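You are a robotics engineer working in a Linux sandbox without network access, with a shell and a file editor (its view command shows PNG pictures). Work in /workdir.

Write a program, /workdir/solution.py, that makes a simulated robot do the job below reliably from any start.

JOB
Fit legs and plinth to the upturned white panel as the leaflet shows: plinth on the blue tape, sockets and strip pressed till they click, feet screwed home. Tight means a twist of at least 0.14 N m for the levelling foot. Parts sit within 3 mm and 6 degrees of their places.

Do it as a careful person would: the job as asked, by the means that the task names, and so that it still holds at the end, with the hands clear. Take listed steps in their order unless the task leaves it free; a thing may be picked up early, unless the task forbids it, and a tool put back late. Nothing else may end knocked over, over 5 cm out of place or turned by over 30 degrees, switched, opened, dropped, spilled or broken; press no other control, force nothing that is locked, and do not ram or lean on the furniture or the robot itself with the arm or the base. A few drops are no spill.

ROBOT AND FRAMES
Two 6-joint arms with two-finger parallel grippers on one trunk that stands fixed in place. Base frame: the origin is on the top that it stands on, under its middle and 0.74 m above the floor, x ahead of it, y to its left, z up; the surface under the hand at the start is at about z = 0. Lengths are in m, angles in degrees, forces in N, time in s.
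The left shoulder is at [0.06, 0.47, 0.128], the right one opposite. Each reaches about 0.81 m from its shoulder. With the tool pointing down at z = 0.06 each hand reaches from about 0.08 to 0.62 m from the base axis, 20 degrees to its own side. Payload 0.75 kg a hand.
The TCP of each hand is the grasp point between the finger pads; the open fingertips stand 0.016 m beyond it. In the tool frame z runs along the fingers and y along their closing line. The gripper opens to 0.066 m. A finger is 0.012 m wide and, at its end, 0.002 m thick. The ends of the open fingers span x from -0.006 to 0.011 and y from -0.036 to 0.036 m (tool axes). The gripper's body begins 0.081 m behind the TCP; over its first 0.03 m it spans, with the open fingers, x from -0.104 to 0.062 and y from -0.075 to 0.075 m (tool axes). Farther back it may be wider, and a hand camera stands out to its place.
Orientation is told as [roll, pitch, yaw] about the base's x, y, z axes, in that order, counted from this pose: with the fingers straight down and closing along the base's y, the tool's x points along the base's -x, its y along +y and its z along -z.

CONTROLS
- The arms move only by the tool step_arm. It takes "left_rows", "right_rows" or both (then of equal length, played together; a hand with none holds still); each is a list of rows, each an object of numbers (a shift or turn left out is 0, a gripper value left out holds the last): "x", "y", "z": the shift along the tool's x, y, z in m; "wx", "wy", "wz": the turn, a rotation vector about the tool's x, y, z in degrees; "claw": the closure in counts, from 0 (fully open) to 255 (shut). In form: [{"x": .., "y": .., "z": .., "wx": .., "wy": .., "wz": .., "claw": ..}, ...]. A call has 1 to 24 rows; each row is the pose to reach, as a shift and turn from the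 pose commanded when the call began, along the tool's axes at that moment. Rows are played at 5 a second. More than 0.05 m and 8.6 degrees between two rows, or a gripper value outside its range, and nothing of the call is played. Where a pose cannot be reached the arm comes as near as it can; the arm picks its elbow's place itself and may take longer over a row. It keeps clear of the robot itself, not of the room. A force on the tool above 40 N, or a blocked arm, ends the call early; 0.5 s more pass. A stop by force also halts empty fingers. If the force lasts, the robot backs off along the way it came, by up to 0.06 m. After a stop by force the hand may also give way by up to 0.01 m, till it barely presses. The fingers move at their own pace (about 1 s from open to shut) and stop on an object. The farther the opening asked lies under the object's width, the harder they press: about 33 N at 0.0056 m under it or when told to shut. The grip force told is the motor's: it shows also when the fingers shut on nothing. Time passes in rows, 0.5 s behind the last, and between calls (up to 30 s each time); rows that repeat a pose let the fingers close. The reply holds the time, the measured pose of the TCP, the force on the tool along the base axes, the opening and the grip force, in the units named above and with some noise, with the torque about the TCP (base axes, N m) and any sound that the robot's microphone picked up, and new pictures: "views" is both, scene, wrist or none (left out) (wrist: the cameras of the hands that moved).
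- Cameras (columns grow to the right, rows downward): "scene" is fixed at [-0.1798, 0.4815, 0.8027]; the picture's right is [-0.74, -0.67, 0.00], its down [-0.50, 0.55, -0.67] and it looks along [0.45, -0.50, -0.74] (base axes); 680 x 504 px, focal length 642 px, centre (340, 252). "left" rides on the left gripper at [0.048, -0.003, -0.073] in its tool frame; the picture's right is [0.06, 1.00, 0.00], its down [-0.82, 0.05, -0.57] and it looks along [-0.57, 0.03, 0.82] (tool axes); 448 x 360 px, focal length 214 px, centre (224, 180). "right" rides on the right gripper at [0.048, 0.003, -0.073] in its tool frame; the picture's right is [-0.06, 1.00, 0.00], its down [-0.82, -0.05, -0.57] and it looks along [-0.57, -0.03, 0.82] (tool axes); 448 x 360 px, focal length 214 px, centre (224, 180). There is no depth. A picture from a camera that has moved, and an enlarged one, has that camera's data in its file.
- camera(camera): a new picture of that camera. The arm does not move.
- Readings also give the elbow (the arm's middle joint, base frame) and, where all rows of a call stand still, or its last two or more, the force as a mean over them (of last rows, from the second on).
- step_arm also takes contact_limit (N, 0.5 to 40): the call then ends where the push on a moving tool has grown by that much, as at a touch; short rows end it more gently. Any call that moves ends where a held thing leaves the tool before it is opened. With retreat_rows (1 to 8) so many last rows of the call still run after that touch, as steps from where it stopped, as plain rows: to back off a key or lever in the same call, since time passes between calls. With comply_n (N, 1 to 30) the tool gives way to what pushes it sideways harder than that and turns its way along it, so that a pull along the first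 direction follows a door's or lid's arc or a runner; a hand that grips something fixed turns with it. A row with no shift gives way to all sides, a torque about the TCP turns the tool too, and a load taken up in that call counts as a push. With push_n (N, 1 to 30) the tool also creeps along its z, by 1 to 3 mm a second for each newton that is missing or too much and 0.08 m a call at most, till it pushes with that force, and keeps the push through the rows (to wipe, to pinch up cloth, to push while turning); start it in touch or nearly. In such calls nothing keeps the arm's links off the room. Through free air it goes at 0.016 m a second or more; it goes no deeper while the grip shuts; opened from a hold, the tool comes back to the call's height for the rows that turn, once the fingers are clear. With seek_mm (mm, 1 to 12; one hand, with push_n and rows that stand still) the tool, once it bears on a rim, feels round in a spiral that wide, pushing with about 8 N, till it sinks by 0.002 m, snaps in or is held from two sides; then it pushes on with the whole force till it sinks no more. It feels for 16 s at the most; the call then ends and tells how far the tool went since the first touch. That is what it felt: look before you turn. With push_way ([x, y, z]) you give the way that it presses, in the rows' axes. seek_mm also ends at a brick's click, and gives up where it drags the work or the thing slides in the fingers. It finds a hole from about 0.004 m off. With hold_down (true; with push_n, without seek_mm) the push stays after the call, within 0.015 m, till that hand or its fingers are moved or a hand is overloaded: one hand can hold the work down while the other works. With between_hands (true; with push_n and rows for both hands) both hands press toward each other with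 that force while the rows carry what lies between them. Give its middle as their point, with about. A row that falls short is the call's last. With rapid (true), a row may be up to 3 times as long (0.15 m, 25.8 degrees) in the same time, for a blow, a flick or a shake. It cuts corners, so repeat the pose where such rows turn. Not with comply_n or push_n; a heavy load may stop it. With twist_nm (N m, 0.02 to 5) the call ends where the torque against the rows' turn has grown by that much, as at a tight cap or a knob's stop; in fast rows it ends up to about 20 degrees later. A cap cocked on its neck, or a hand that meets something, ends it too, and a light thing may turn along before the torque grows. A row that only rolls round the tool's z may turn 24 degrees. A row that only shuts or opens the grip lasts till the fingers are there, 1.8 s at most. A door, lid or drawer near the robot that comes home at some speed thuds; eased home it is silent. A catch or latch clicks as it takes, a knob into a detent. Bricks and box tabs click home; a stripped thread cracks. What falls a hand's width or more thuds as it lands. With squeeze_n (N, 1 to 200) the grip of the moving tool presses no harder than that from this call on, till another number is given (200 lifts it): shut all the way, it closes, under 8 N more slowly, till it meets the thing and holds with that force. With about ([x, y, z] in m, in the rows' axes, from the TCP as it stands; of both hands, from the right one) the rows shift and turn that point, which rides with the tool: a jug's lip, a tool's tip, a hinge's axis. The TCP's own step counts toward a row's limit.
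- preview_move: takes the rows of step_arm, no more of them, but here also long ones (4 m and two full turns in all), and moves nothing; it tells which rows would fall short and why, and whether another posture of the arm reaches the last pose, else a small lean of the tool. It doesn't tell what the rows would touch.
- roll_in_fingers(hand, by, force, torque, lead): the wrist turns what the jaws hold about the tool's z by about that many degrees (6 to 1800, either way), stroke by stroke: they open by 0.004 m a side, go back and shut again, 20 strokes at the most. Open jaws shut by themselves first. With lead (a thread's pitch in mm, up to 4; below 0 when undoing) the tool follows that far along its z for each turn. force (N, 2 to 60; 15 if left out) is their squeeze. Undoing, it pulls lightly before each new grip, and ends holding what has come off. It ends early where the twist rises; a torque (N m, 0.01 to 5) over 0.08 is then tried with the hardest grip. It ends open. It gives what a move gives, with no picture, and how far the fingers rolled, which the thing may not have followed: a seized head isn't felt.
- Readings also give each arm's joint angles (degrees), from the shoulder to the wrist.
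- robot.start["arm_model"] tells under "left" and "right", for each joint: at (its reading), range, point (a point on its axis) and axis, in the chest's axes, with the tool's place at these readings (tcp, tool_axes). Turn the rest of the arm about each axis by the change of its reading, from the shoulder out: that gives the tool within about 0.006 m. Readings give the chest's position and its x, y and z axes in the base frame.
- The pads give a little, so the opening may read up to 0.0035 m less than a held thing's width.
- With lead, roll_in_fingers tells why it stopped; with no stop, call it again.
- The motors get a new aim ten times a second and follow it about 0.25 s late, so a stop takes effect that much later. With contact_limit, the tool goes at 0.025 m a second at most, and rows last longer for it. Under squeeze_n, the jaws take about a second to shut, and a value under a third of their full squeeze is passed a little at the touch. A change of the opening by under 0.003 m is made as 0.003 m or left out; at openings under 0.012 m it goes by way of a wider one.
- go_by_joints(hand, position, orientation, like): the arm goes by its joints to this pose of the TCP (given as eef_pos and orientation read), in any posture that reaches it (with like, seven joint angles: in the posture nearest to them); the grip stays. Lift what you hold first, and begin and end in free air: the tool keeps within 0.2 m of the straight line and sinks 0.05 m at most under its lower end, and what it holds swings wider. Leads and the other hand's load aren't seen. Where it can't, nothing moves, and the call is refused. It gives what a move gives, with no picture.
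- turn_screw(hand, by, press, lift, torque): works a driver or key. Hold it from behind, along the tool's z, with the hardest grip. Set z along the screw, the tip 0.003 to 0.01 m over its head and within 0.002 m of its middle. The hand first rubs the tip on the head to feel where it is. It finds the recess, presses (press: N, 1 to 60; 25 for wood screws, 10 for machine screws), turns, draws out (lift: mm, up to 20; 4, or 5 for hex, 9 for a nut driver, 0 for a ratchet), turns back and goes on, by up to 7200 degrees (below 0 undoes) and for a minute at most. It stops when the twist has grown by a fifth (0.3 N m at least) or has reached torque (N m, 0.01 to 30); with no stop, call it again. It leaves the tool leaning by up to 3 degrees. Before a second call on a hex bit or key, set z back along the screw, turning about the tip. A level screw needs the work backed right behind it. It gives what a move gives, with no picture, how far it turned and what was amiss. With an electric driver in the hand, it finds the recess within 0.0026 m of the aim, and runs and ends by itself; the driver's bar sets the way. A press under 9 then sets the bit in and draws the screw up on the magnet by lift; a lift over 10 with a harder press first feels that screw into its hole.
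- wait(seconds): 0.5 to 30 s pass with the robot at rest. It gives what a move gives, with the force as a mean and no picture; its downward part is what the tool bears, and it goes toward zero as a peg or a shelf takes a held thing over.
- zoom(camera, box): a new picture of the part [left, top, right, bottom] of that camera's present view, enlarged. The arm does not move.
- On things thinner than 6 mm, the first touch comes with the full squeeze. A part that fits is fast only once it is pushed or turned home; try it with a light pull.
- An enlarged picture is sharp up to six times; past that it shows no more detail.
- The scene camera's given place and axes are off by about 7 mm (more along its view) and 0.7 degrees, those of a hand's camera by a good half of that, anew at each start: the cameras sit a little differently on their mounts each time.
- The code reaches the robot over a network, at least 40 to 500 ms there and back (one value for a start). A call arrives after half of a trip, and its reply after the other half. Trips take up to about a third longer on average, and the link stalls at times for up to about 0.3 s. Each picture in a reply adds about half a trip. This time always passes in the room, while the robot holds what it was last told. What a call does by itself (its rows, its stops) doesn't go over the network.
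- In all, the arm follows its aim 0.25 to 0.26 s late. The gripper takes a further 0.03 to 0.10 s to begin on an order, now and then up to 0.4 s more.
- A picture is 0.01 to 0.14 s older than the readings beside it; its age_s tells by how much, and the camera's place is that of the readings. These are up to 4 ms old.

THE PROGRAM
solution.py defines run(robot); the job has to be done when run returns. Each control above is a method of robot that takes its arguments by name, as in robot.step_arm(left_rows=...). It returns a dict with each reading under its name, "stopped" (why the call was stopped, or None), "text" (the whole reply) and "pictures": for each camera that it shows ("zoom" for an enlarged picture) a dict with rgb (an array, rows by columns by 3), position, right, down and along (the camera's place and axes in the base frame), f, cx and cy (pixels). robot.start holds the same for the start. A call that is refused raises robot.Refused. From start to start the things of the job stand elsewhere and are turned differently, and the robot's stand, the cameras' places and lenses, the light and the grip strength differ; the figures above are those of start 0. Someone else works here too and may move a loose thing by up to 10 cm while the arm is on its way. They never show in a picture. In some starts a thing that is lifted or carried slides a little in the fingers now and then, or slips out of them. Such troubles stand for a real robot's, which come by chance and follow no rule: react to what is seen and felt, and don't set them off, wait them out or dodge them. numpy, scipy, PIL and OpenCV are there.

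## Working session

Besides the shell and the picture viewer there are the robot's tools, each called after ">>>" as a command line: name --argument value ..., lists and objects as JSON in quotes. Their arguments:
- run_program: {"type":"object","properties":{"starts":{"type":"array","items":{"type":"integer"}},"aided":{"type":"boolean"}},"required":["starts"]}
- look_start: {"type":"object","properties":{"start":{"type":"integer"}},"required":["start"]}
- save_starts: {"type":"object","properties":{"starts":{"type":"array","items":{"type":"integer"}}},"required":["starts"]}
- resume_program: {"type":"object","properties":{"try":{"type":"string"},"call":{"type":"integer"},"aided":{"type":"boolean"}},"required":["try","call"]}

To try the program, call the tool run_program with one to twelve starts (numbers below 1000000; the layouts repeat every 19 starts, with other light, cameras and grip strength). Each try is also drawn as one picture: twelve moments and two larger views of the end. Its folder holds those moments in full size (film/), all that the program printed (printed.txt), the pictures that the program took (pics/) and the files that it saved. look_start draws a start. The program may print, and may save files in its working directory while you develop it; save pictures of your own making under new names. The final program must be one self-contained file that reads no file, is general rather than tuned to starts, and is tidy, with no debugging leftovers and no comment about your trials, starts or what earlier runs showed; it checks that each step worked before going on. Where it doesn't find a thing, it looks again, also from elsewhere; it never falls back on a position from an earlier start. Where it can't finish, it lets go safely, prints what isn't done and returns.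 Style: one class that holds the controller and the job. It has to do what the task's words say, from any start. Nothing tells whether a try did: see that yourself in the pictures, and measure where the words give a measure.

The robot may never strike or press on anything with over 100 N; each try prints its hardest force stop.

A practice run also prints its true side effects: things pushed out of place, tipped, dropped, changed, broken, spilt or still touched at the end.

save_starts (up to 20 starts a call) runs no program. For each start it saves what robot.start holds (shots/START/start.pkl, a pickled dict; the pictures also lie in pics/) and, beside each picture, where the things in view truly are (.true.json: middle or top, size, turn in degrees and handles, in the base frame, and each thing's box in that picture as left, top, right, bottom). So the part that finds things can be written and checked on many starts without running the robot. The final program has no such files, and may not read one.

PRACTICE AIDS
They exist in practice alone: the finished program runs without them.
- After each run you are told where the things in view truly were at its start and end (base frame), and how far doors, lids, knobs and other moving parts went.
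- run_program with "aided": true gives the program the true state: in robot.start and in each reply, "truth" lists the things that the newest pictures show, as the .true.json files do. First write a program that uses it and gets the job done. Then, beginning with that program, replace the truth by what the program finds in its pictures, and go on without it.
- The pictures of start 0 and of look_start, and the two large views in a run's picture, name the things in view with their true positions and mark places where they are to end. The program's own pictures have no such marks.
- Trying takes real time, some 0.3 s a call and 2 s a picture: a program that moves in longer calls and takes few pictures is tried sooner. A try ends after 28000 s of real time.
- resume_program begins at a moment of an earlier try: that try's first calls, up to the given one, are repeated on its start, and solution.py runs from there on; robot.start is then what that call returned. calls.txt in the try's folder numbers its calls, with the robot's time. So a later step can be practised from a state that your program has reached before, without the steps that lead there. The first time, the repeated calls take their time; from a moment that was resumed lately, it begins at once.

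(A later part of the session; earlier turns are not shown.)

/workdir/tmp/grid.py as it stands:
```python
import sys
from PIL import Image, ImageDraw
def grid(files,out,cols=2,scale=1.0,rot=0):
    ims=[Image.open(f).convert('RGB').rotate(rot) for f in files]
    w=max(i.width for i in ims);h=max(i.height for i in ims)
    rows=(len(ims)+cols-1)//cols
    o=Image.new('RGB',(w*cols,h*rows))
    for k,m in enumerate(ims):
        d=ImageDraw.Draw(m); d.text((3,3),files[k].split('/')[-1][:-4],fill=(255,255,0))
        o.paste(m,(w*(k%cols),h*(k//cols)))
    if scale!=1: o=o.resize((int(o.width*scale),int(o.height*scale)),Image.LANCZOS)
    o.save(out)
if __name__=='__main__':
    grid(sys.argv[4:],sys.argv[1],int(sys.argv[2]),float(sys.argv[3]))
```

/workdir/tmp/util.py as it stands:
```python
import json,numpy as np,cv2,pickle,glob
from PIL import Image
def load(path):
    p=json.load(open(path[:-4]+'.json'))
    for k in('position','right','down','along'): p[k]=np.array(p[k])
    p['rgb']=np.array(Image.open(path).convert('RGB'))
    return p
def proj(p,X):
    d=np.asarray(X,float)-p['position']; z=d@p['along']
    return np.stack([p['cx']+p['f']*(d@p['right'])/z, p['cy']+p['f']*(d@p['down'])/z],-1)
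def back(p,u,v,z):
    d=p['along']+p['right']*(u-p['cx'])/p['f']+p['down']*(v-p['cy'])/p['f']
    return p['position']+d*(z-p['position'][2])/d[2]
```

View /workdir/tmp/a.png

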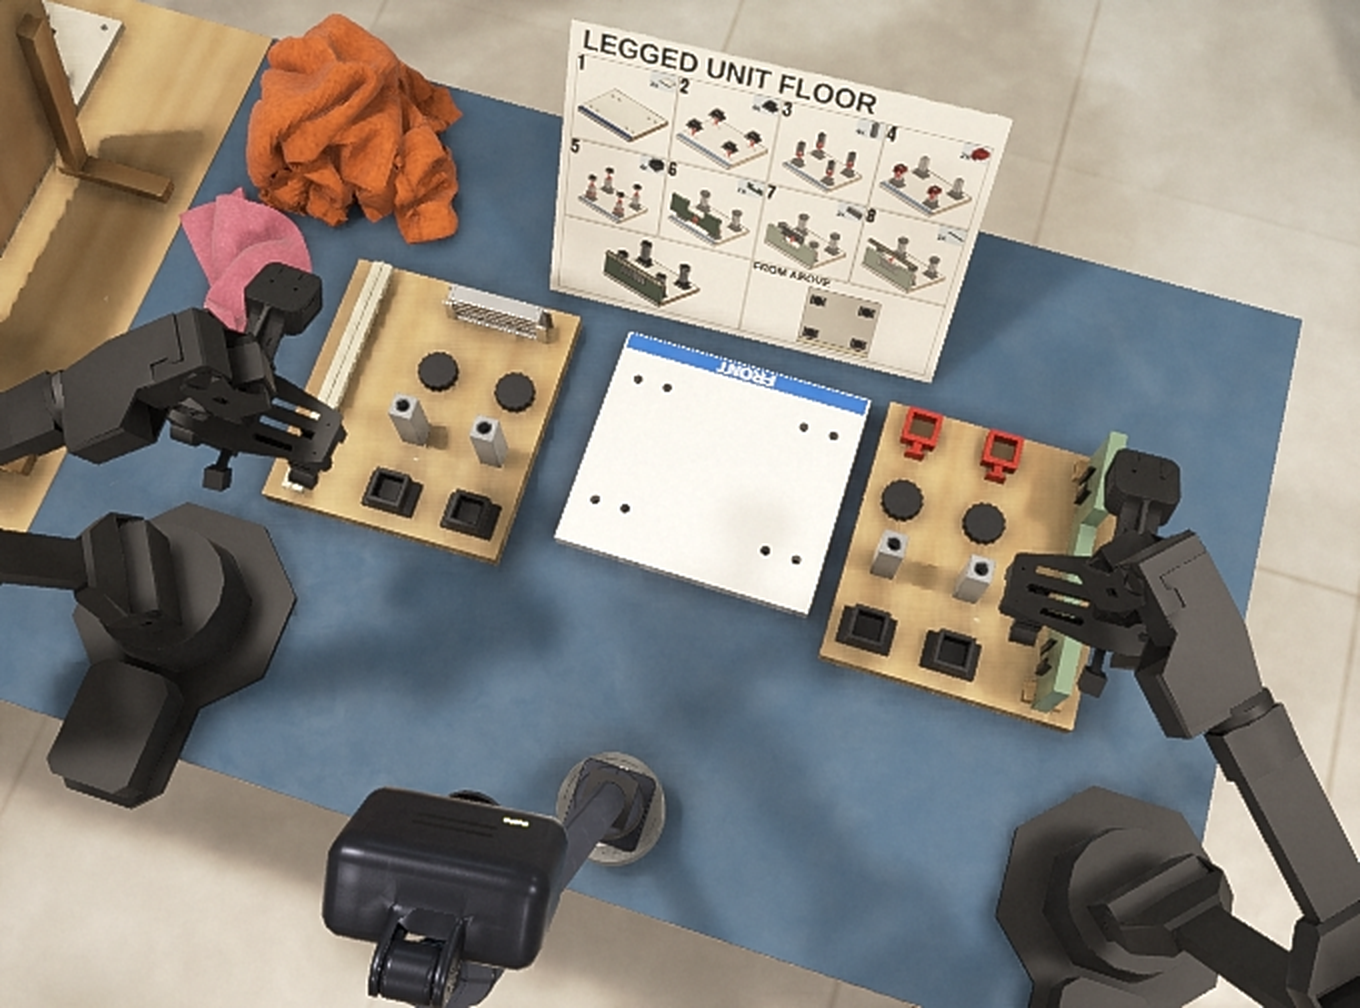

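```bash
cd /workdir; python3 - <<'E'
import sys; sys.path.insert(0,'/workdir/tmp')
from util import *
np.set_printoptions(precision=4,suppress=True)
p=load('/workdir/runs/004_start2/pics/003_scene.png')
B=lambda u,v,z: back(p,u/2,v/2,z)
C=np.array([B(*q,0.018) for q in [(630,332),(871,398),(806,610),(555,537)]])
print(C,C.mean(0),np.linalg.norm(C-np.roll(C,1,0),axis=1))
for q in [(638,379),(667,387),(803,427),(833,436),(595,499),(625,508),(765,550),(796,559)]: print(B(*q,0.018)-C.mean(0))
print('leaflet',B(552,288,0.0),B(931,381,0.0))
for z in (0.2,0.25,0.3): print(B(572,20,z),B(1011,119,z))
print('ltray',[B(*q,0.022) for q in [(360,260),(581,316),(497,556),(262,492)]])
print('rtray',[B(*q,0.022) for q in [(891,402),(820,655),(1075,724)]])
print('strip',B(383,262,0.035),B(292,487,0.035))
print('pole',B(612,805,0.03))
print('table',B(1301,319,0),B(270,40,0))
E
cat > solution.py <<'E'
import numpy as np, pickle, time
from scipy.spatial.transform import Rotation as Rot
R0=np.diag([-1.,1,-1])
def rpy(o): return Rot.from_euler('xyz',o,degrees=True).as_matrix()@R0
class X:
    def __init__(s,robot):
        s.r=robot; s.log=[]; s.cmd={}; s.last=robot.start
    def call(s,name,**k):
        r=getattr(s.r,name)(**k)
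        if 'left_eef_pos' in r: s.last=r
        s.log.append((name,k,{a:b for a,b in r.items() if a not in('truth',)},dict(s.cmd),{a:b for a,b in s.last.items() if a not in('truth','pictures')}))
        return r
    def go(s,h,p,o):
        s.cmd[h]=(np.array(p,float),rpy(o))
        return s.call('go_by_joints',hand=h,position=list(p),orientation=list(o))
    def move(s,h,p,o,hold=0,**k):
        p0,Ra=s.cmd[h]; R=rpy(o)
        d=Ra.T@(np.array(p)-p0); w=Rot.from_matrix(Ra.T@R).as_rotvec(degrees=True)
        n=int(max(1,np.ceil(np.linalg.norm(d)/0.03),np.ceil(np.linalg.norm(w)/7)))
        rows=[dict(zip(['x','y','z','wx','wy','wz'],map(float,np.r_[d,w]*min(1,(i+1)/n)))) for i in range(n+hold)]
        s.cmd[h]=(np.array(p,float),R)
        r=s.call('step_arm',**{h+'_rows':rows},**k)
        print(h,np.round(p,4),o,'->',np.round((np.array(r[h+'_eef_pos'])-p)*1000,1),r[h+'_orientation'],r[h+'_contact_force'],r['stopped'],r['time'])
        return r
def run(robot):
    x=X(robot); t=time.time()
    x.go('left',[0.25,0.33,0.3],[0,0,0])
    x.go('right',[0.3,-0.1,0.25],[0,0,0])
    for p,o in [([0.33,-0.03,0.2],[0,0,0]),([0.33,-0.03,0.15],[0,0,0]),([0.28,-0.08,0.15],[0,0,0]),([0.42,-0.08,0.15],[0,0,0]),([0.35,-0.08,0.15],[0,0,45]),([0.35,-0.08,0.15],[0,0,-45]),([0.35,-0.08,0.15],[0,0,0]),([0.35,-0.08,0.15],[0,20,0]),([0.35,-0.08,0.15],[0,-20,0]),([0.35,-0.08,0.15],[20,0,0]),([0.35,-0.08,0.15],[-15,0,0]),([0.3,-0.08,0.08],[0,0,0]),([0.3,-0.08,0.2],[0,0,0]),([0.3,-0.15,0.25],[0,0,0])]:
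        x.move('right',p,o,hold=2,views='wrist')
    p=np.array([0.3,-0.08,0.15])
    x.move('right',p,[0,0,0],hold=2)
    for ax in range(3):
        for d in (1,1,1,1,1,1,-1,-1,-1,-1,-1,-1):
            p[ax]+=d*0.001
            x.move('right',p,[0,0,0],hold=0)
    for i in range(3):
        r=x.call('wait',seconds=1); print(r['right_eef_pos'])
    print(r['text'])
    print(time.time()-t)
    pickle.dump(x.log,open('log.pkl','wb'))
E
```

```text
[[ 0.5026  0.1409  0.018 ]
 [ 0.5083 -0.1236  0.018 ]
 [ 0.2664 -0.1238  0.018 ]
 [ 0.2607  0.138   0.018 ]] [0.3845 0.0079 0.018 ] [0.2419 0.2646 0.2419 0.2619]
[0.0685 0.1072 0.    ]
[ 0.0692  0.0753 -0.    ]
[ 0.0699 -0.0732  0.    ]
[ 0.0699 -0.1056  0.    ]
[-0.0727  0.1054  0.    ]
[-0.0724  0.0732  0.    ]
[-0.071 -0.075  0.   ]
[-0.0704 -0.1072  0.    ]
leaflet [0.5354 0.2429 0.    ] [ 0.5561 -0.179   0.    ]
[0.7291 0.2736 0.2   ] [ 0.7515 -0.1736  0.2   ]
[0.6914 0.2562 0.25  ] [ 0.7128 -0.1714  0.25  ]
[0.6538 0.2388 0.3   ] [ 0.6742 -0.1692  0.3   ]
ltray [array([0.4918, 0.4464, 0.022 ]), array([0.5024, 0.196 , 0.022 ]), array([0.2225, 0.1855, 0.022 ]), array([0.212 , 0.4368, 0.022 ])]
rtray [array([ 0.5084, -0.1446,  0.022 ]), array([ 0.2258, -0.1496,  0.022 ]), array([ 0.237 , -0.4004,  0.022 ])]
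strip [0.4911 0.4164 0.035 ] [0.223  0.4047 0.035 ]
pole [ 0.0254 -0.0051  0.03  ]
table [ 0.753  -0.5413  0.    ] [0.7419 0.6708 0.    ]
```

>>> run_program --starts '[2]'

```text
start 2: the program ran to its end; ended at 66 s after 56 calls; force stops 0; side effects: none; picture: runs/005_start2/film.png
truly, at the start (base frame, m): slim unit floor panel middle [0.358, 0.01, 0.009], turned 90.0 degrees; square leg middle [0.3, 0.229, 0.06], turned -89.0 degrees; square leg middle [0.307, -0.181, 0.06], turned -89.0 degrees; square leg middle [0.298, 0.313, 0.06], turned -89.0 degrees; square leg middle [0.308, -0.265, 0.06], turned -89.0 degrees; red plinth collar middle [0.451, -0.18, 0.031], turned -89.0 degrees; red plinth collar middle [0.452, -0.264, 0.031], turned -89.0 degrees; notched green plinth middle [0.344, -0.355, 0.066], turned 1.0 degrees; vent grille middle [0.444, 0.274, 0.045], turned -89.0 degrees; leg socket middle [0.23, 0.227, 0.031], turned -89.0 degrees; levelling foot middle [0.37, 0.23, 0.021], turned -89.0 degrees; leg socket middle [0.237, -0.182, 0.031], turned -89.0 degrees; levelling foot middle [0.377, -0.181, 0.021], turned -89.0 degrees; leg socket middle [0.228, 0.311, 0.031], turned -89.0 degrees; levelling foot middle [0.368, 0.314, 0.021], turned -89.0 degrees; leg socket middle [0.238, -0.266, 0.031], turned -89.0 degrees
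truly, at the end (base frame, m): slim unit floor panel middle [0.358, 0.01, 0.009], turned 90.0 degrees; square leg middle [0.3, 0.229, 0.06], turned -89.0 degrees; square leg middle [0.307, -0.181, 0.06], turned -89.0 degrees; square leg middle [0.298, 0.313, 0.06], turned -89.0 degrees; square leg middle [0.308, -0.265, 0.06], turned -89.0 degrees; red plinth collar middle [0.451, -0.18, 0.031], turned -89.0 degrees; red plinth collar middle [0.452, -0.264, 0.031], turned -89.0 degrees; notched green plinth middle [0.344, -0.355, 0.066], turned 1.0 degrees; vent grille middle [0.444, 0.274, 0.045], turned -89.0 degrees; leg socket middle [0.23, 0.227, 0.031], turned -89.0 degrees; levelling foot middle [0.37, 0.23, 0.021], turned -89.0 degrees; leg socket middle [0.237, -0.182, 0.031], turned -89.0 degrees; levelling foot middle [0.377, -0.181, 0.021], turned -89.0 degrees; leg socket middle [0.228, 0.311, 0.031], turned -89.0 degrees; levelling foot middle [0.368, 0.314, 0.021], turned -89.0 degrees; leg socket middle [0.238, -0.266, 0.031], turned -89.0 degrees
0, 0] -> [-0.4 -0.5 -6.9] [-0.8, 0.6, 0.1] [2.3, 2.2, 2.3] None 50.0
right [ 0.3   -0.078  0.15 ] [0, 0, 0] -> [-0.7  0.2 -7.2] [-0.9, 0.6, 0.1] [1.8, 3.5, 2.5] None 50.8
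right [ 0.3   -0.079  0.15 ] [0, 0, 0] -> [-1.2  0.5 -8.6] [-1.1, 0.7, 0.1] [1.9, 4.1, 2.0] None 51.5
right [ 0.3  -0.08  0.15] [0, 0, 0] -> [-0.7 -0.1 -9.8] [-1.3, 0.8, 0.0] [2.8, 4.5, 2.5] None 52.3
right [ 0.3   -0.08   0.151] [0, 0, 0] -> [ -0.7  -0.3 -10.9] [-1.3, 0.9, 0.0] [1.6, 3.2, 1.4] None 53.1
right [ 0.3   -0.08   0.152] [0, 0, 0] -> [ -0.7  -0.3 -12. ] [-1.3, 0.9, 0.0] [1.3, 3.0, 0.4] None 53.9
right [ 0.3   -0.08   0.153] [0, 0, 0] -> [ -0.7  -0.4 -12.9] [-1.3, 0.9, 0.0] [0.9, 2.0, -1.9] None 54.7
right [ 0.3   -0.08   0.154] [0, 0, 0] -> [ -1.   -0.6 -14. ] [-1.4, 0.9, 0.0] [-0.2, -0.1, -2.3] None 55.4
right [ 0.3   -0.08   0.155] [0, 0, 0] -> [ -1.2  -1.3 -15. ] [-1.5, 1.0, 0.0] [-2.3, -2.7, -2.3] None 56.2
right [ 0.3   -0.08   0.156] [0, 0, 0] -> [ -1.3  -1.6 -15.2] [-1.6, 1.1, 0.0] [-2.2, -3.4, -3.1] None 57.0
right [ 0.3   -0.08   0.155] [0, 0, 0] -> [ -1.2  -1.5 -14. ] [-1.6, 1.1, 0.0] [-1.0, -0.6, -2.1] None 57.8
right [ 0.3   -0.08   0.154] [0, 0, 0] -> [ -1.2  -1.5 -12.8] [-1.6, 1.0, 0.0] [0.0, 1.8, 0.0] None 58.6
right [ 0.3   -0.08   0.153] [0, 0, 0] -> [ -1.   -1.3 -11.8] [-1.5, 1.0, 0.0] [1.3, 1.7, 1.6] None 59.4
right [ 0.3   -0.08   0.152] [0, 0, 0] -> [ -1.   -1.3 -10.8] [-1.5, 1.0, 0.0] [1.3, 3.1, 0.9] None 60.1
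right [ 0.3   -0.08   0.151] [0, 0, 0] -> [-0.6 -0.6 -9.8] [-1.3, 0.9, 0.0] [2.3, 4.1, 1.2] None 60.9
right [ 0.3  -0.08  0.15] [0, 0, 0] -> [-0.4 -0.5 -9.2] [-1.2, 0.8, 0.0] [2.9, 4.5, 3.6] None 61.7
[0.2995, -0.0807, 0.1405]
[0.2995, -0.0809, 0.1403]
[0.2995, -0.081, 0.1399]
time: 66.4
left_eef_pos: [0.2509, 0.3293, 0.2961]
left_orientation: [0.3, 0.8, 0.0]
left_contact_force: [-0.1, -0.8, 0.3]
left_mean force: [0.63, -0.46, 0.41]
left_torque: [0.0, -0.01, 0.01]
left_grip_width: 0.0659
left_finger_force: 0.0
left_joint angles: [36.2, -21.1, 0.0, 98.3, 0.3, 103.7, 36.2]
left_elbow: [0.018, 0.5012, 0.4288]
right_eef_pos: [0.2995, -0.081, 0.1399]
right_orientation: [-1.3, 0.9, 0.0]
right_contact_force: [1.1, 4.3, 0.8]
right_mean force: [1.78, 3.25, 1.42]
right_torque: [-0.15, 0.09, -0.06]
right_grip_width: 0.0659
right_finger_force: 0.0
right_joint angles: [58.4, 21.6, 0.0, 77.2, 0.1, 82.8, 58.3]
right_elbow: [0.1471, -0.3292, 0.3849]
chest position: [0.0, 0.0, 0.128]
chest axes: [[1.0, 0.0, 0.0], [0.0, 1.0, 0.0], [0.0, 0.0, 1.0]]
101.09464168548584
```

```bash
cd /workdir; head -46 runs/005_start2/printed.txt; ls runs/005_start2; python3 tmp/grid.py tmp/a.png 4 0.8 $(ls runs/005_start2/pics/0*_right.png | tail -14)
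```

```text
right [ 0.33 -0.03  0.2 ] [0, 0, 0] -> [ 1.  -0.1 -8.2] [-0.9, 0.5, 0.1] [-6.1, -11.7, -4.8] None 4.7
right [ 0.33 -0.03  0.15] [0, 0, 0] -> [ -0.5  -0.3 -20.5] [-2.2, 1.3, 0.1] [6.6, 9.8, 3.3] None 6.2
right [ 0.28 -0.08  0.15] [0, 0, 0] -> [  1.   -1.4 -18.6] [-2.3, 1.2, 0.0] [5.2, 8.2, 0.7] None 7.8
right [ 0.42 -0.08  0.15] [0, 0, 0] -> [-3.2  0.3 -9.5] [-0.8, 0.6, 0.0] [-7.7, -9.5, -3.9] None 9.8
right [ 0.35 -0.08  0.15] [0, 0, 45] -> [  1.   -0.8 -20.6] [-0.5, 2.7, 44.7] [6.6, 8.3, 1.2] None 12.2
right [ 0.35 -0.08  0.15] [0, 0, -45] -> [ -0.2  -0.7 -20.2] [-2.5, -0.3, -44.8] [3.1, 4.2, -0.5] None 15.8
right [ 0.35 -0.08  0.15] [0, 0, 0] -> [ -0.2  -0.8 -19.7] [-1.9, 1.5, -0.3] [1.8, 3.3, -0.8] None 18.2
right [ 0.35 -0.08  0.15] [0, 20, 0] -> [-1.4 -1.6 -6.4] [-1.0, 20.3, -0.4] [-9.0, -9.0, -3.4] None 19.9
right [ 0.35 -0.08  0.15] [0, -20, 0] -> [  0.3  -0.2 -20.1] [-2.1, -18.5, 0.5] [4.4, 7.7, 1.8] None 22.1
right [ 0.35 -0.08  0.15] [20, 0, 0] -> [ -0.2   0.8 -19.4] [18.0, 1.6, -0.1] [5.5, 6.9, 0.8] None 24.1
right [ 0.35 -0.08  0.15] [-15, 0, 0] -> [ 0.  -1.5 -6.2] [-15.6, 0.5, -0.1] [-5.2, -8.6, -1.9] None 26.2
right [ 0.3  -0.08  0.08] [0, 0, 0] -> [  1.3  -3.6 -20.1] [-2.2, 1.3, 0.1] [5.3, 7.3, -1.0] None 27.8
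right [ 0.3  -0.08  0.2 ] [0, 0, 0] -> [  1.7  -0.5 -22.7] [-2.4, 1.5, 0.2] [-0.7, -1.6, -3.5] None 29.8
right [ 0.3  -0.15  0.25] [0, 0, 0] -> [  3.7   4.5 -14.3] [-1.4, 1.0, 0.0] [4.9, 7.4, 2.4] None 31.4
right [ 0.3  -0.08  0.15] [0, 0, 0] -> [ 0.6 -2.7 -5. ] [-0.9, 0.6, 0.2] [-2.9, -4.8, 0.3] None 33.5
right [ 0.301 -0.08   0.15 ] [0, 0, 0] -> [-0.4 -2.6 -5. ] [-0.9, 0.6, 0.2] [-2.3, -3.7, -0.7] None 34.2
right [ 0.302 -0.08   0.15 ] [0, 0, 0] -> [-1.4 -2.4 -5. ] [-0.9, 0.6, 0.2] [-1.6, -4.1, 0.0] None 35.0
right [ 0.303 -0.08   0.15 ] [0, 0, 0] -> [-2.3 -2.3 -5.1] [-0.9, 0.6, 0.2] [-3.1, -5.2, -0.7] None 35.8
right [ 0.304 -0.08   0.15 ] [0, 0, 0] -> [-2.9 -2.2 -6.3] [-1.0, 0.6, 0.2] [-4.2, -7.0, -0.5] None 36.6
right [ 0.305 -0.08   0.15 ] [0, 0, 0] -> [-3.2 -2.3 -5.9] [-0.9, 0.6, 0.1] [-3.7, -5.5, -0.9] None 37.4
right [ 0.306 -0.08   0.15 ] [0, 0, 0] -> [-3.1 -2.4 -5.4] [-0.8, 0.6, 0.1] [-4.5, -6.9, -2.1] None 38.1
right [ 0.305 -0.08   0.15 ] [0, 0, 0] -> [-1.7 -2.5 -5.6] [-0.8, 0.6, 0.1] [-1.7, -4.4, -0.8] None 38.9
right [ 0.304 -0.08   0.15 ] [0, 0, 0] -> [-0.7 -2.4 -5.7] [-0.8, 0.6, 0.1] [-0.8, -1.6, -0.4] None 39.7
right [ 0.303 -0.08   0.15 ] [0, 0, 0] -> [ 0.3 -2.3 -5.7] [-0.8, 0.6, 0.1] [0.5, -1.2, 1.1] None 40.5
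right [ 0.302 -0.08   0.15 ] [0, 0, 0] -> [ 0.7 -1.9 -5.8] [-0.8, 0.6, 0.2] [-0.3, -0.7, 1.7] None 41.3
right [ 0.301 -0.08   0.15 ] [0, 0, 0] -> [ 1.  -1.6 -6.1] [-0.8, 0.6, 0.2] [1.5, 3.0, 2.4] None 42.1
right [ 0.3  -0.08  0.15] [0, 0, 0] -> [ 1.4 -1.4 -6.1] [-0.9, 0.6, 0.2] [2.1, 2.4, 1.9] None 42.8
right [ 0.3   -0.079  0.15 ] [0, 0, 0] -> [ 1.3 -2.4 -6.3] [-0.9, 0.6, 0.2] [0.2, 0.0, 0.6] None 43.6
right [ 0.3   -0.078  0.15 ] [0, 0, 0] -> [ 0.1 -2.7 -6.1] [-0.9, 0.6, 0.1] [-2.2, -4.7, -0.9] None 44.4
right [ 0.3   -0.077  0.15 ] [0, 0, 0] -> [-0.4 -3.2 -6. ] [-0.9, 0.6, 0.1] [-3.2, -6.0, -2.2] None 45.2
right [ 0.3   -0.076  0.15 ] [0, 0, 0] -> [ 0.5 -3.  -5.4] [-0.7, 0.5, 0.1] [-3.4, -7.5, -2.8] None 46.0
right [ 0.3   -0.075  0.15 ] [0, 0, 0] -> [-0.2 -3.2 -6. ] [-0.7, 0.5, 0.1] [-4.2, -7.1, -2.1] None 46.8
right [ 0.3   -0.074  0.15 ] [0, 0, 0] -> [-0.3 -3.4 -6.4] [-0.7, 0.5, 0.1] [-3.6, -6.7, -2.8] None 47.5
right [ 0.3   -0.075  0.15 ] [0, 0, 0] -> [-0.3 -2.2 -6.3] [-0.7, 0.5, 0.1] [-0.5, -3.6, -0.5] None 48.4
right [ 0.3   -0.076  0.15 ] [0, 0, 0] -> [-0.3 -1.2 -6.3] [-0.7, 0.5, 0.1] [-1.0, -1.6, 0.6] None 49.2
right [ 0.3   -0.077  0.15 ] [0, 0, 0] -> [-0.4 -0.5 -6.9] [-0.8, 0.6, 0.1] [2.3, 2.2, 2.3] None 50.0
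right [ 0.3   -0.078  0.15 ] [0, 0, 0] -> [-0.7  0.2 -7.2] [-0.9, 0.6, 0.1] [1.8, 3.5, 2.5] None 50.8
right [ 0.3   -0.079  0.15 ] [0, 0, 0] -> [-1.2  0.5 -8.6] [-1.1, 0.7, 0.1] [1.9, 4.1, 2.0] None 51.5
right [ 0.3  -0.08  0.15] [0, 0, 0] -> [-0.7 -0.1 -9.8] [-1.3, 0.8, 0.0] [2.8, 4.5, 2.5] None 52.3
right [ 0.3   -0.08   0.151] [0, 0, 0] -> [ -0.7  -0.3 -10.9] [-1.3, 0.9, 0.0] [1.6, 3.2, 1.4] None 53.1
right [ 0.3   -0.08   0.152] [0, 0, 0] -> [ -0.7  -0.3 -12. ] [-1.3, 0.9, 0.0] [1.3, 3.0, 0.4] None 53.9
right [ 0.3   -0.08   0.153] [0, 0, 0] -> [ -0.7  -0.4 -12.9] [-1.3, 0.9, 0.0] [0.9, 2.0, -1.9] None 54.7
right [ 0.3   -0.08   0.154] [0, 0, 0] -> [ -1.   -0.6 -14. ] [-1.4, 0.9, 0.0] [-0.2, -0.1, -2.3] None 55.4
right [ 0.3   -0.08   0.155] [0, 0, 0] -> [ -1.2  -1.3 -15. ] [-1.5, 1.0, 0.0] [-2.3, -2.7, -2.3] None 56.2
right [ 0.3   -0.08   0.156] [0, 0, 0] -> [ -1.3  -1.6 -15.2] [-1.6, 1.1, 0.0] [-2.2, -3.4, -3.1] None 57.0
right [ 0.3   -0.08   0.155] [0, 0, 0] -> [ -1.2  -1.5 -14. ] [-1.6, 1.1, 0.0] [-1.0, -0.6, -2.1] None 57.8
calls.txt
film
film.png
log.pkl
pics
printed.txt
solution.py
```

View /workdir/tmp/a.png

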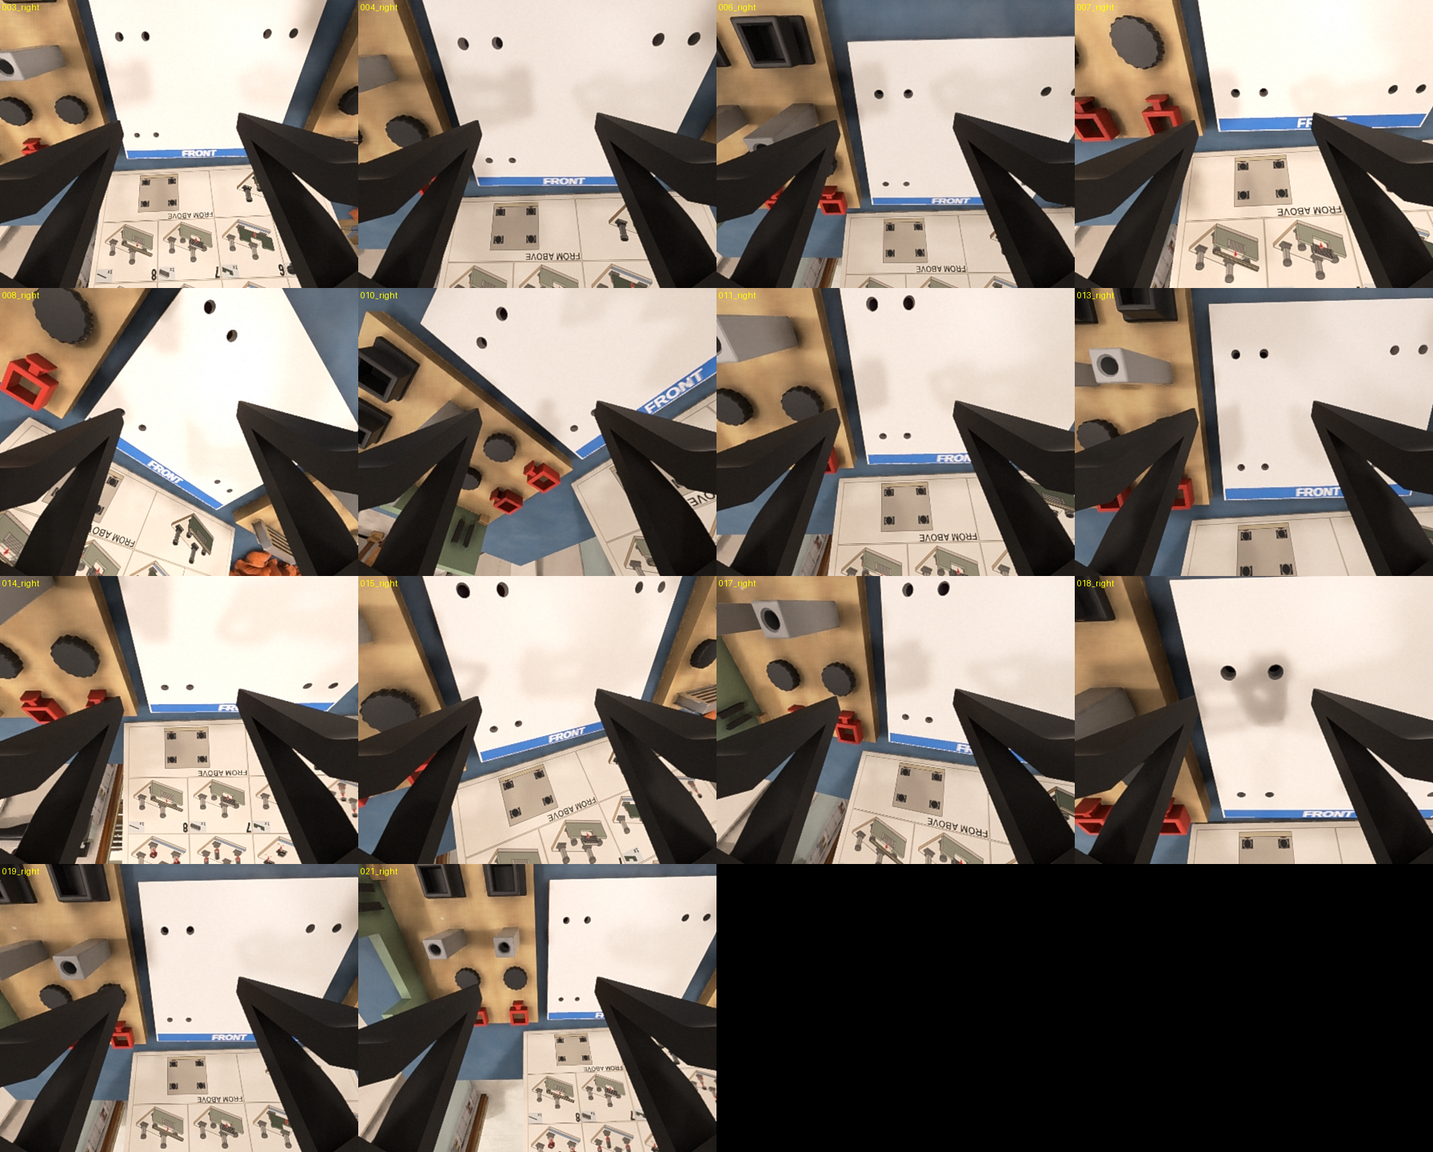

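```bash
cd /workdir; cat > tmp/kin1.py <<'E'
import sys; sys.path.insert(0,'/workdir/tmp')
from util import *
from scipy.spatial.transform import Rotation as Rot
from scipy.optimize import least_squares
from scipy.ndimage import map_coordinates
np.set_printoptions(precision=2,suppress=True,linewidth=160)
log=pickle.load(open('runs/005_start2/log.pkl','rb'))
R0=np.diag([-1.,1,-1])
def rpy(o): return Rot.from_euler('xyz',o,degrees=True).as_matrix()@R0
views=[(r['pictures']['right'],r) for n,k,r,c,l in log if r.get('pictures') and 'right' in r['pictures']]
C=np.array([0.358,0.010,0.018])
holes=np.array([[sx*0.070,sy*(0.09+d),0] for sx in(-1,1) for sy in(-1,1) for d in(-0.016,0.016)])+C
def blobs(rgb):
    g=rgb.mean(2); m=(g<150).astype(np.uint8)
    n,l,st,ce=cv2.connectedComponentsWithStats(m)
    out=[]
    for i in range(1,n):
        if 15<st[i,4]<500 and st[i,4]>0.6*st[i,2]*st[i,3]:
            x,y,w,h=st[i,:4]
            if x<3 or y<3 or x+w>445: continue
            ring=g[y-3:y+h+3,x-3:x+w+3]
            if min(ring[0].min(),ring[-1].min(),ring[:,0].min(),ring[:,-1].min())>190: out.append(ce[i]+0.5)
    return np.array(out)
for p,r in views:
    b=blobs(p['rgb']); q=proj(p,holes)
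    print(r['right_eef_pos'],r['right_orientation'])
    for u in b:
        w=back(p,*u,0.018); j=np.argmin(np.linalg.norm(holes-w,axis=1)); print('   ',j,(w-holes[j])[:2]*1000,end='')
    print()
p,r=views[0]
R=rpy(r['right_orientation']); print(R.T@(p['position']-r['right_eef_pos'])*1000,R.T@p['right'],R.T@p['down'],R.T@p['along'])
E
python3 tmp/kin1.py
```

```text
[0.331, -0.0301, 0.1918] [-0.9, 0.5, 0.1]
    3 [11.53 -7.92]    2 [10.18 -7.29]    0 [ 4.24 -6.79]    1 [ 2.84 -7.34]    5 [  4.96 -13.4 ]    4 [  5.95 -12.72]
[0.3295, -0.0303, 0.1295] [-2.2, 1.3, 0.1]
    2 [ 9.78 -6.12]    1 [ 2.94 -6.51]    0 [ 4.18 -5.6 ]    5 [  5.92 -12.71]    4 [  6.64 -11.46]
[0.281, -0.0814, 0.1314] [-2.3, 1.2, 0.0]
    2 [ 10.67 -10.52]    0 [ 6.64 -7.76]    1 [ 5.69 -8.35]    5 [  8.14 -13.55]    4 [  8.49 -13.2 ]
[0.4168, -0.0797, 0.1405] [-0.8, 0.6, 0.0]
    7 [ 10.69 -10.2 ]    6 [ 9.69 -8.96]    5 [ 4.29 -7.04]    4 [ 5.15 -6.61]
[0.351, -0.0808, 0.1294] [-0.5, 2.7, 44.7]
    1 [ 3.51 -1.95]    0 [ 4.82 -2.02]    4 [ 5.87 -6.98]    6 [ 9.36 -9.66]    7 [ 10.1  -10.83]
[0.3498, -0.0807, 0.1298] [-2.5, -0.3, -44.8]
    0 [ 4.21 -6.55]    1 [ 2.83 -7.11]    5 [  4.37 -12.56]
[0.3498, -0.0808, 0.1303] [-1.9, 1.5, -0.3]
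    0 [ 5.44 -4.34]    1 [ 4.2 -4.6]    5 [  6.   -10.06]    4 [ 6.67 -9.82]
[0.3486, -0.0816, 0.1436] [-1.0, 20.3, -0.4]
    3 [ 12.21 -13.4 ]    2 [ 11.05 -11.31]    1 [ 4.12 -6.76]    0 [ 5.39 -6.72]    4 [  5.66 -11.17]    5 [  5.28 -11.35]
[0.3503, -0.0802, 0.1299] [-2.1, -18.5, 0.5]
    7 [12.83 -8.17]    6 [12.01 -8.04]    5 [ 6.69 -8.87]    4 [ 7.86 -8.32]
[0.3498, -0.0792, 0.1306] [18.0, 1.6, -0.1]
    2 [ 6.99 -8.69]    3 [  7.98 -10.17]    1 [ 0.85 -5.08]    0 [ 1.95 -5.04]    4 [ 0.79 -9.93]    5 [ 0.38 -9.73]
[0.35, -0.0815, 0.1438] [-15.6, 0.5, -0.1]
    0 [ 7.32 -3.82]    1 [ 5.95 -4.17]    5 [  9.01 -10.32]    4 [ 9.81 -9.67]
[0.3013, -0.0836, 0.0599] [-2.2, 1.3, 0.1]
    5 [  8.02 -10.74]    4 [  7.81 -10.14]
[0.3017, -0.0805, 0.1773] [-2.4, 1.5, 0.2]
    2 [ 11.41 -10.44]    3 [ 12.52 -11.64]    1 [ 5.22 -8.33]    0 [ 6.42 -8.02]    5 [  6.82 -14.06]    4 [  7.54 -13.61]
[0.3037, -0.1455, 0.2357] [-1.4, 1.0, 0.0]
    2 [ 14.17 -13.27]    3 [ 15.05 -14.67]    1 [ 7.64 -9.56]    0 [ 9.06 -9.57]    5 [  7.86 -14.86]    4 [  8.38 -14.96]
[ 47.93   3.84 -72.95] [-0.06  1.   -0.  ] [-0.82 -0.05 -0.58] [-0.58 -0.03  0.82]
```

```bash
cd /workdir; cat > tmp/vis0.py <<'E'
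import numpy as np, cv2
from scipy.spatial.transform import Rotation as Rot
from scipy.spatial import ConvexHull
from types import SimpleNamespace as NS
MM=1e-3
def pose(p=(0,0,0),R=None):
    T=np.eye(4); T[:3,3]=p
    if R is not None: T[:3,:3]=R
    return T
def rz(d): return Rot.from_euler('z',d,degrees=True).as_matrix()
def tf(T,X): return X@T[:3,:3].T+T[:3,3]
def inv(T): return pose(-T[:3,:3].T@T[:3,3],T[:3,:3].T)
def bump(T,d): return T@pose(d[:3],Rot.from_rotvec(d[3:]).as_matrix())
def diff(A,B):
    D=inv(A)@B; return np.r_[D[:3,3],Rot.from_matrix(D[:3,:3]).as_rotvec()]
def line(a,b,step=2.0,trim=1.0):
    a,b=np.array(a,float),np.array(b,float); L=np.linalg.norm(b-a); n=max(2,int(L/step))
    t=(b-a)/L; s=np.linspace(trim,L-trim,n)
    return np.c_[(a+s[:,None]*t)*MM,np.tile(t,(n,1))]
def rect(x0,x1,y0,y1,z,**k):
    c=[(x0,y0,z),(x1,y0,z),(x1,y1,z),(x0,y1,z)]
    return np.vstack([line(c[i],c[(i+1)%4],**k) for i in range(4)])
def boxe(x0,x1,y0,y1,z0,z1,**k):
    return np.vstack([rect(x0,x1,y0,y1,z0,**k),rect(x0,x1,y0,y1,z1,**k)]+[line((x,y,z0),(x,y,z1),**k) for x in(x0,x1) for y in(y0,y1)])
def circ(x,y,z,r,n=16):
    a=np.arange(n)*2*np.pi/n
    return np.c_[(x+r*np.cos(a))*MM,(y+r*np.sin(a))*MM,np.full(n,z*MM),-np.sin(a),np.cos(a),0*a]
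def hull(V):
    e=ConvexHull(np.array(V,float)*MM).equations
    return np.unique(e.round(7),axis=0)
def box(x0,x1,y0,y1,z0,z1): return hull([(x,y,z) for x in(x0,x1) for y in(y0,y1) for z in(z0,z1)])
def cyl(x,y,r,z0,z1,n=16): return hull([(x+r*np.cos(a),y+r*np.sin(a),z) for a in np.arange(n)*2*np.pi/n for z in(z0,z1)])
def blocked(blocks,T,eye,X,grow):
    Ti=inv(T); e=tf(Ti,eye); D=tf(Ti,X)-e; out=np.zeros(len(X),bool)
    for P in blocks:
        den=D@P[:,:3].T; num=grow-(P[:,:3]@e+P[:,3])
        t=num/np.where(np.abs(den)<1e-12,1e-12,den)
        t0=np.where(den<0,t,0).max(1); t1=np.where(den>=0,t,1).min(1)
        out|=np.maximum(t0,0)<np.minimum(t1,1)
    return out
def campose(p): return pose(p['position'],Rot.from_matrix(np.c_[p['right'],p['down'],p['along']]).as_matrix())
def view(p,T=None):
    im=np.log(p['rgb'].astype(np.float32)+25)
    return NS(T=campose(p) if T is None else T,f=p['f'],c=np.array([p['cx'],p['cy']])-0.5,rgb=p['rgb'],im=cv2.GaussianBlur(im,(0,0),0.7),mask=None)
def project(v,X):
    Y=tf(inv(v.T),X); return Y[:,:2]/np.maximum(Y[:,2:],1e-3)*v.f+v.c,Y
def measure(v,shape,T,reach,others=()):
    E=shape.edges; X=tf(T,E[:,:3]); u,Y=project(v,X); h,w=v.im.shape[:2]
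    ok=(Y[:,2]>0.02)&(u[:,0]>3)&(u[:,0]<w-4)&(u[:,1]>3)&(u[:,1]<h-4)
    if v.mask is not None:
        i=np.flatnonzero(ok); ok[i]=~v.mask[u[i,1].astype(int),u[i,0].astype(int)]
    i=np.flatnonzero(ok)
    i=i[~blocked(shape.blocks,T,v.T[:3,3],X[i],-0.0003)]
    for s,To in others: i=i[~blocked(s.blocks,To,v.T[:3,3],X[i],0.001)]
    if len(i)==0: return None
    t=project(v,X[i]+1e-4*E[i,3:6]@T[:3,:3].T)[0]-u[i]
    ln=np.linalg.norm(t,axis=1); keep=ln>0.25e-4*v.f/Y[i,2]; i=i[keep]; t=t[keep]/ln[keep,None]
    if len(i)==0: return None
    n=np.c_[-t[:,1],t[:,0]]
    L=int(np.clip(np.ceil(reach*v.f/np.median(Y[i,2])),3,40)); s=np.arange(-L-1,L+1.1,0.5)
    prof=0
    for o in(-1.5,0,1.5):
        P=(u[i]+o*t)[:,None]+s[None,:,None]*n[:,None]
        P=P.astype(np.float32); prof=prof+cv2.remap(v.im,P[...,0],P[...,1],cv2.INTER_LINEAR,borderMode=cv2.BORDER_REPLICATE)/3
    g=np.linalg.norm(prof[:,2:]-prof[:,:-2],axis=2); s=s[1:-1]
    pk=(g[:,1:-1]>=g[:,:-2])&(g[:,1:-1]>g[:,2:])
    sc=pk*np.sqrt(g[:,1:-1])*np.exp(-0.5*(s[1:-1]/(0.7*L))**2)
    k=sc.argmax(1)+1; r=np.arange(len(i)); a,b,c=g[r,k-1],g[r,k],g[r,k+1]
    off=s[k]+0.25*(a-c)/np.minimum(a-2*b+c,-1e-6)
    good=(sc.max(1)>0)&(b>0.03)
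    return NS(i=i,n=n,q=u[i]+off[:,None]*n,w=good*np.clip(b/0.15,0,1),u=u[i],off=off)
def fit(views,shape,T0,sig,reaches=(0.01,0.006,0.003,0.0015,0.001),others=(),T=None):
    T=T0.copy() if T is None else T; W=np.diag(1/np.asarray(sig,float)**2)
    for reach in reaches:
        ms=[(v,measure(v,shape,T,reach,others)) for v in views]
        for it in range(4):
            H=W.copy(); g=-W@diff(T0,T); res=[]
            for v,m in ms:
                if m is None: continue
                P=shape.edges[m.i,:3]; u,Y=project(v,tf(T,P)); r=((m.q-u)*m.n).sum(1)
                a=np.c_[m.n,-(m.n*Y[:,:2]).sum(1)/Y[:,2]]*(v.f/Y[:,2:])
                a=a@(v.T[:3,:3].T@T[:3,:3]); J=np.c_[a,np.cross(P,a)]
                sc=np.maximum(0.6,reach*v.f/Y[:,2]*0.25)
                w=m.w/(1+(r/sc)**2)**2/sc**2*0.3
                H+=J.T@(J*w[:,None]); g+=J.T@(w*r); res.append(np.where(m.w>0,r,9))
            T=bump(T,np.linalg.solve(H,g))
    res=np.concatenate(res) if res else np.zeros(0)
    return NS(T=T,cov=np.linalg.inv(H),res=res,ms=ms)
def draw(v,items,scale=2):
    im=cv2.resize(v.rgb,None,fx=scale,fy=scale,interpolation=cv2.INTER_CUBIC)
    for shape,T in items:
        X=tf(T,shape.edges[:,:3]); u,Y=project(v,X); ok=(Y[:,2]>0.01)
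        for s,To in items: ok&=~blocked(s.blocks,To,v.T[:3,3],X,-0.0003)
        for q in u[ok]:
            if np.abs(q).max()<5000: cv2.circle(im,tuple(((q+0.5)*scale*16-8).astype(int)),14,(0,255,0),-1,cv2.LINE_AA,4)
    return im
E
cat > tmp/kin2.py <<'E'
import sys; sys.path.insert(0,'/workdir/tmp')
from vis0 import *
import pickle
from PIL import Image
np.set_printoptions(precision=2,suppress=True,linewidth=160)
log=pickle.load(open('runs/005_start2/log.pkl','rb'))
views=[(r['pictures']['right'],r) for n,k,r,c,l in log if r.get('pictures') and 'right' in r['pictures']]
# panel frame: x long side, tape at -y, origin top centre
E=[rect(-132,132,-120,120,0,step=5)]+[circ(sx*(90+d),sy*70,0,5,12) for sx in(-1,1) for sy in(-1,1) for d in(-16,16)]
panel=NS(edges=np.vstack(E),blocks=[box(-132,132,-120,120,-18,0)])
Tp=pose([0.358,0.010,0.018],rz(90))
G=np.median([p['rgb'].max(2) for p,r in views],0)<70
G=cv2.dilate(G.astype(np.uint8),np.ones((7,7)))>0
out=[];data=[]
for p,r in views:
    v=view(p); v.mask=G
    f=fit([v],panel,pose([0.366,0.0,0.018],rz(88)),[.01,.01,.01,.04,.04,.04],reaches=(0.012,0.008,0.006,0.004,0.003,0.002,0.002,0.002))
    true=Tp@inv(f.T)@v.T
    d=np.r_[true[:3,3]-v.T[:3,3],Rot.from_matrix(true[:3,:3]@v.T[:3,:3].T).as_rotvec()]
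    print(np.array(r['right_joint angles']),d[:3]*1000,np.degrees(d[3:]),np.sqrt(np.diag(f.cov))*[1e3,1e3,1e3,57,57,57],(np.abs(f.res)<0.5).mean().round(2))
    out.append(draw(v,[(panel,f.T)]))
    data.append((r['right_joint angles'],v.T,true))
Image.fromarray(np.hstack([out[0],out[7]])).save('tmp/a.png')
E
python3 tmp/kin2.py
```

```text
[ 58.4  36.3   0.   42.8   0.  101.9  58.2] [-4.46  0.2  -1.64] [1.45 0.42 2.4 ] [0.31 0.26 0.27 0.2  0.29 0.11] 0.78
[58.5 36.1  0.  55.1  0.  91.4 58.3] [-4.3   0.18 -1.35] [1.51 0.48 2.27] [0.25 0.18 0.19 0.14 0.19 0.09] 0.88
[60.4 20.6  0.  80.3  0.  81.7 60.3] [-3.62  0.72 -1.18] [1.62 0.63 2.19] [0.2  0.14 0.3  0.18 0.23 0.09] 0.83
[47.6 38.3  0.  49.1 -0.1 93.6 47.5] [-3.8  -0.55 -1.37] [1.51 0.35 2.25] [0.41 0.32 1.02 0.57 0.32 0.18] 0.81
[53.3 28.9  0.  67.3 -0.1 86.5  8.5] [-1.91 -0.97 -2.56] [1.33 0.44 2.25] [0.14 0.3  0.28 0.27 0.16 0.09] 0.84
[53.3 28.6  0.  67.8  0.2 86.1 98. ] [-4.5   1.99 -0.71] [1.8  0.26 2.15] [0.23 0.49 0.52 0.32 0.29 0.16] 0.9
[53.3 28.5  0.  67.8  0.1 86.1 53.5] [-4.37 -0.36 -1.95] [1.64 0.29 2.27] [0.23 0.43 0.82 0.49 0.29 0.15] 0.79
[ 47.6  37.6   0.   52.   14.7 104.5  49.7] [-4.22 -0.62 -1.13] [2.43 0.26 1.86] [0.17 0.21 0.19 0.21 0.15 0.07] 0.87
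[ 60.2  21.3   0.   81.5 -18.   70.4  65.1] [-3.14  0.12 -1.89] [0.83 0.63 2.33] [0.5  0.58 1.03 0.51 0.28 0.25] 0.77
[48.1 18.4  0.  85.8 14.6 64.  43.4] [-3.15  0.67 -1.77] [ 1.59 -0.69  1.94] [0.16 0.2  0.26 0.18 0.15 0.09] 0.82
[ 56.6  37.5   0.   51.3  -8.3 104.5  55.4] [-2.95 -0.39 -0.95] [1.48 1.38 2.23] [0.28 0.44 1.29 0.52 0.55 0.17] 0.84
[58.  26.2  0.  85.6  0.  70.7 57.8] [-4.92  0.18 -1.28] [1.82 0.21 2.14] [0.18 0.3  0.45 0.18 0.17 0.11] 0.89
[58.2 22.1  0.  69.2  0.  91.5 58. ] [-2.98  0.64 -1.08] [1.61 0.74 2.26] [0.22 0.12 0.29 0.23 0.23 0.07] 0.85
[53.1 10.4  0.  75.2  0.  96.2 53. ] [-5.68  0.72 -3.33] [1.65 0.04 2.33] [0.23 0.15 0.53 0.36 0.23 0.1 ] 0.79
```

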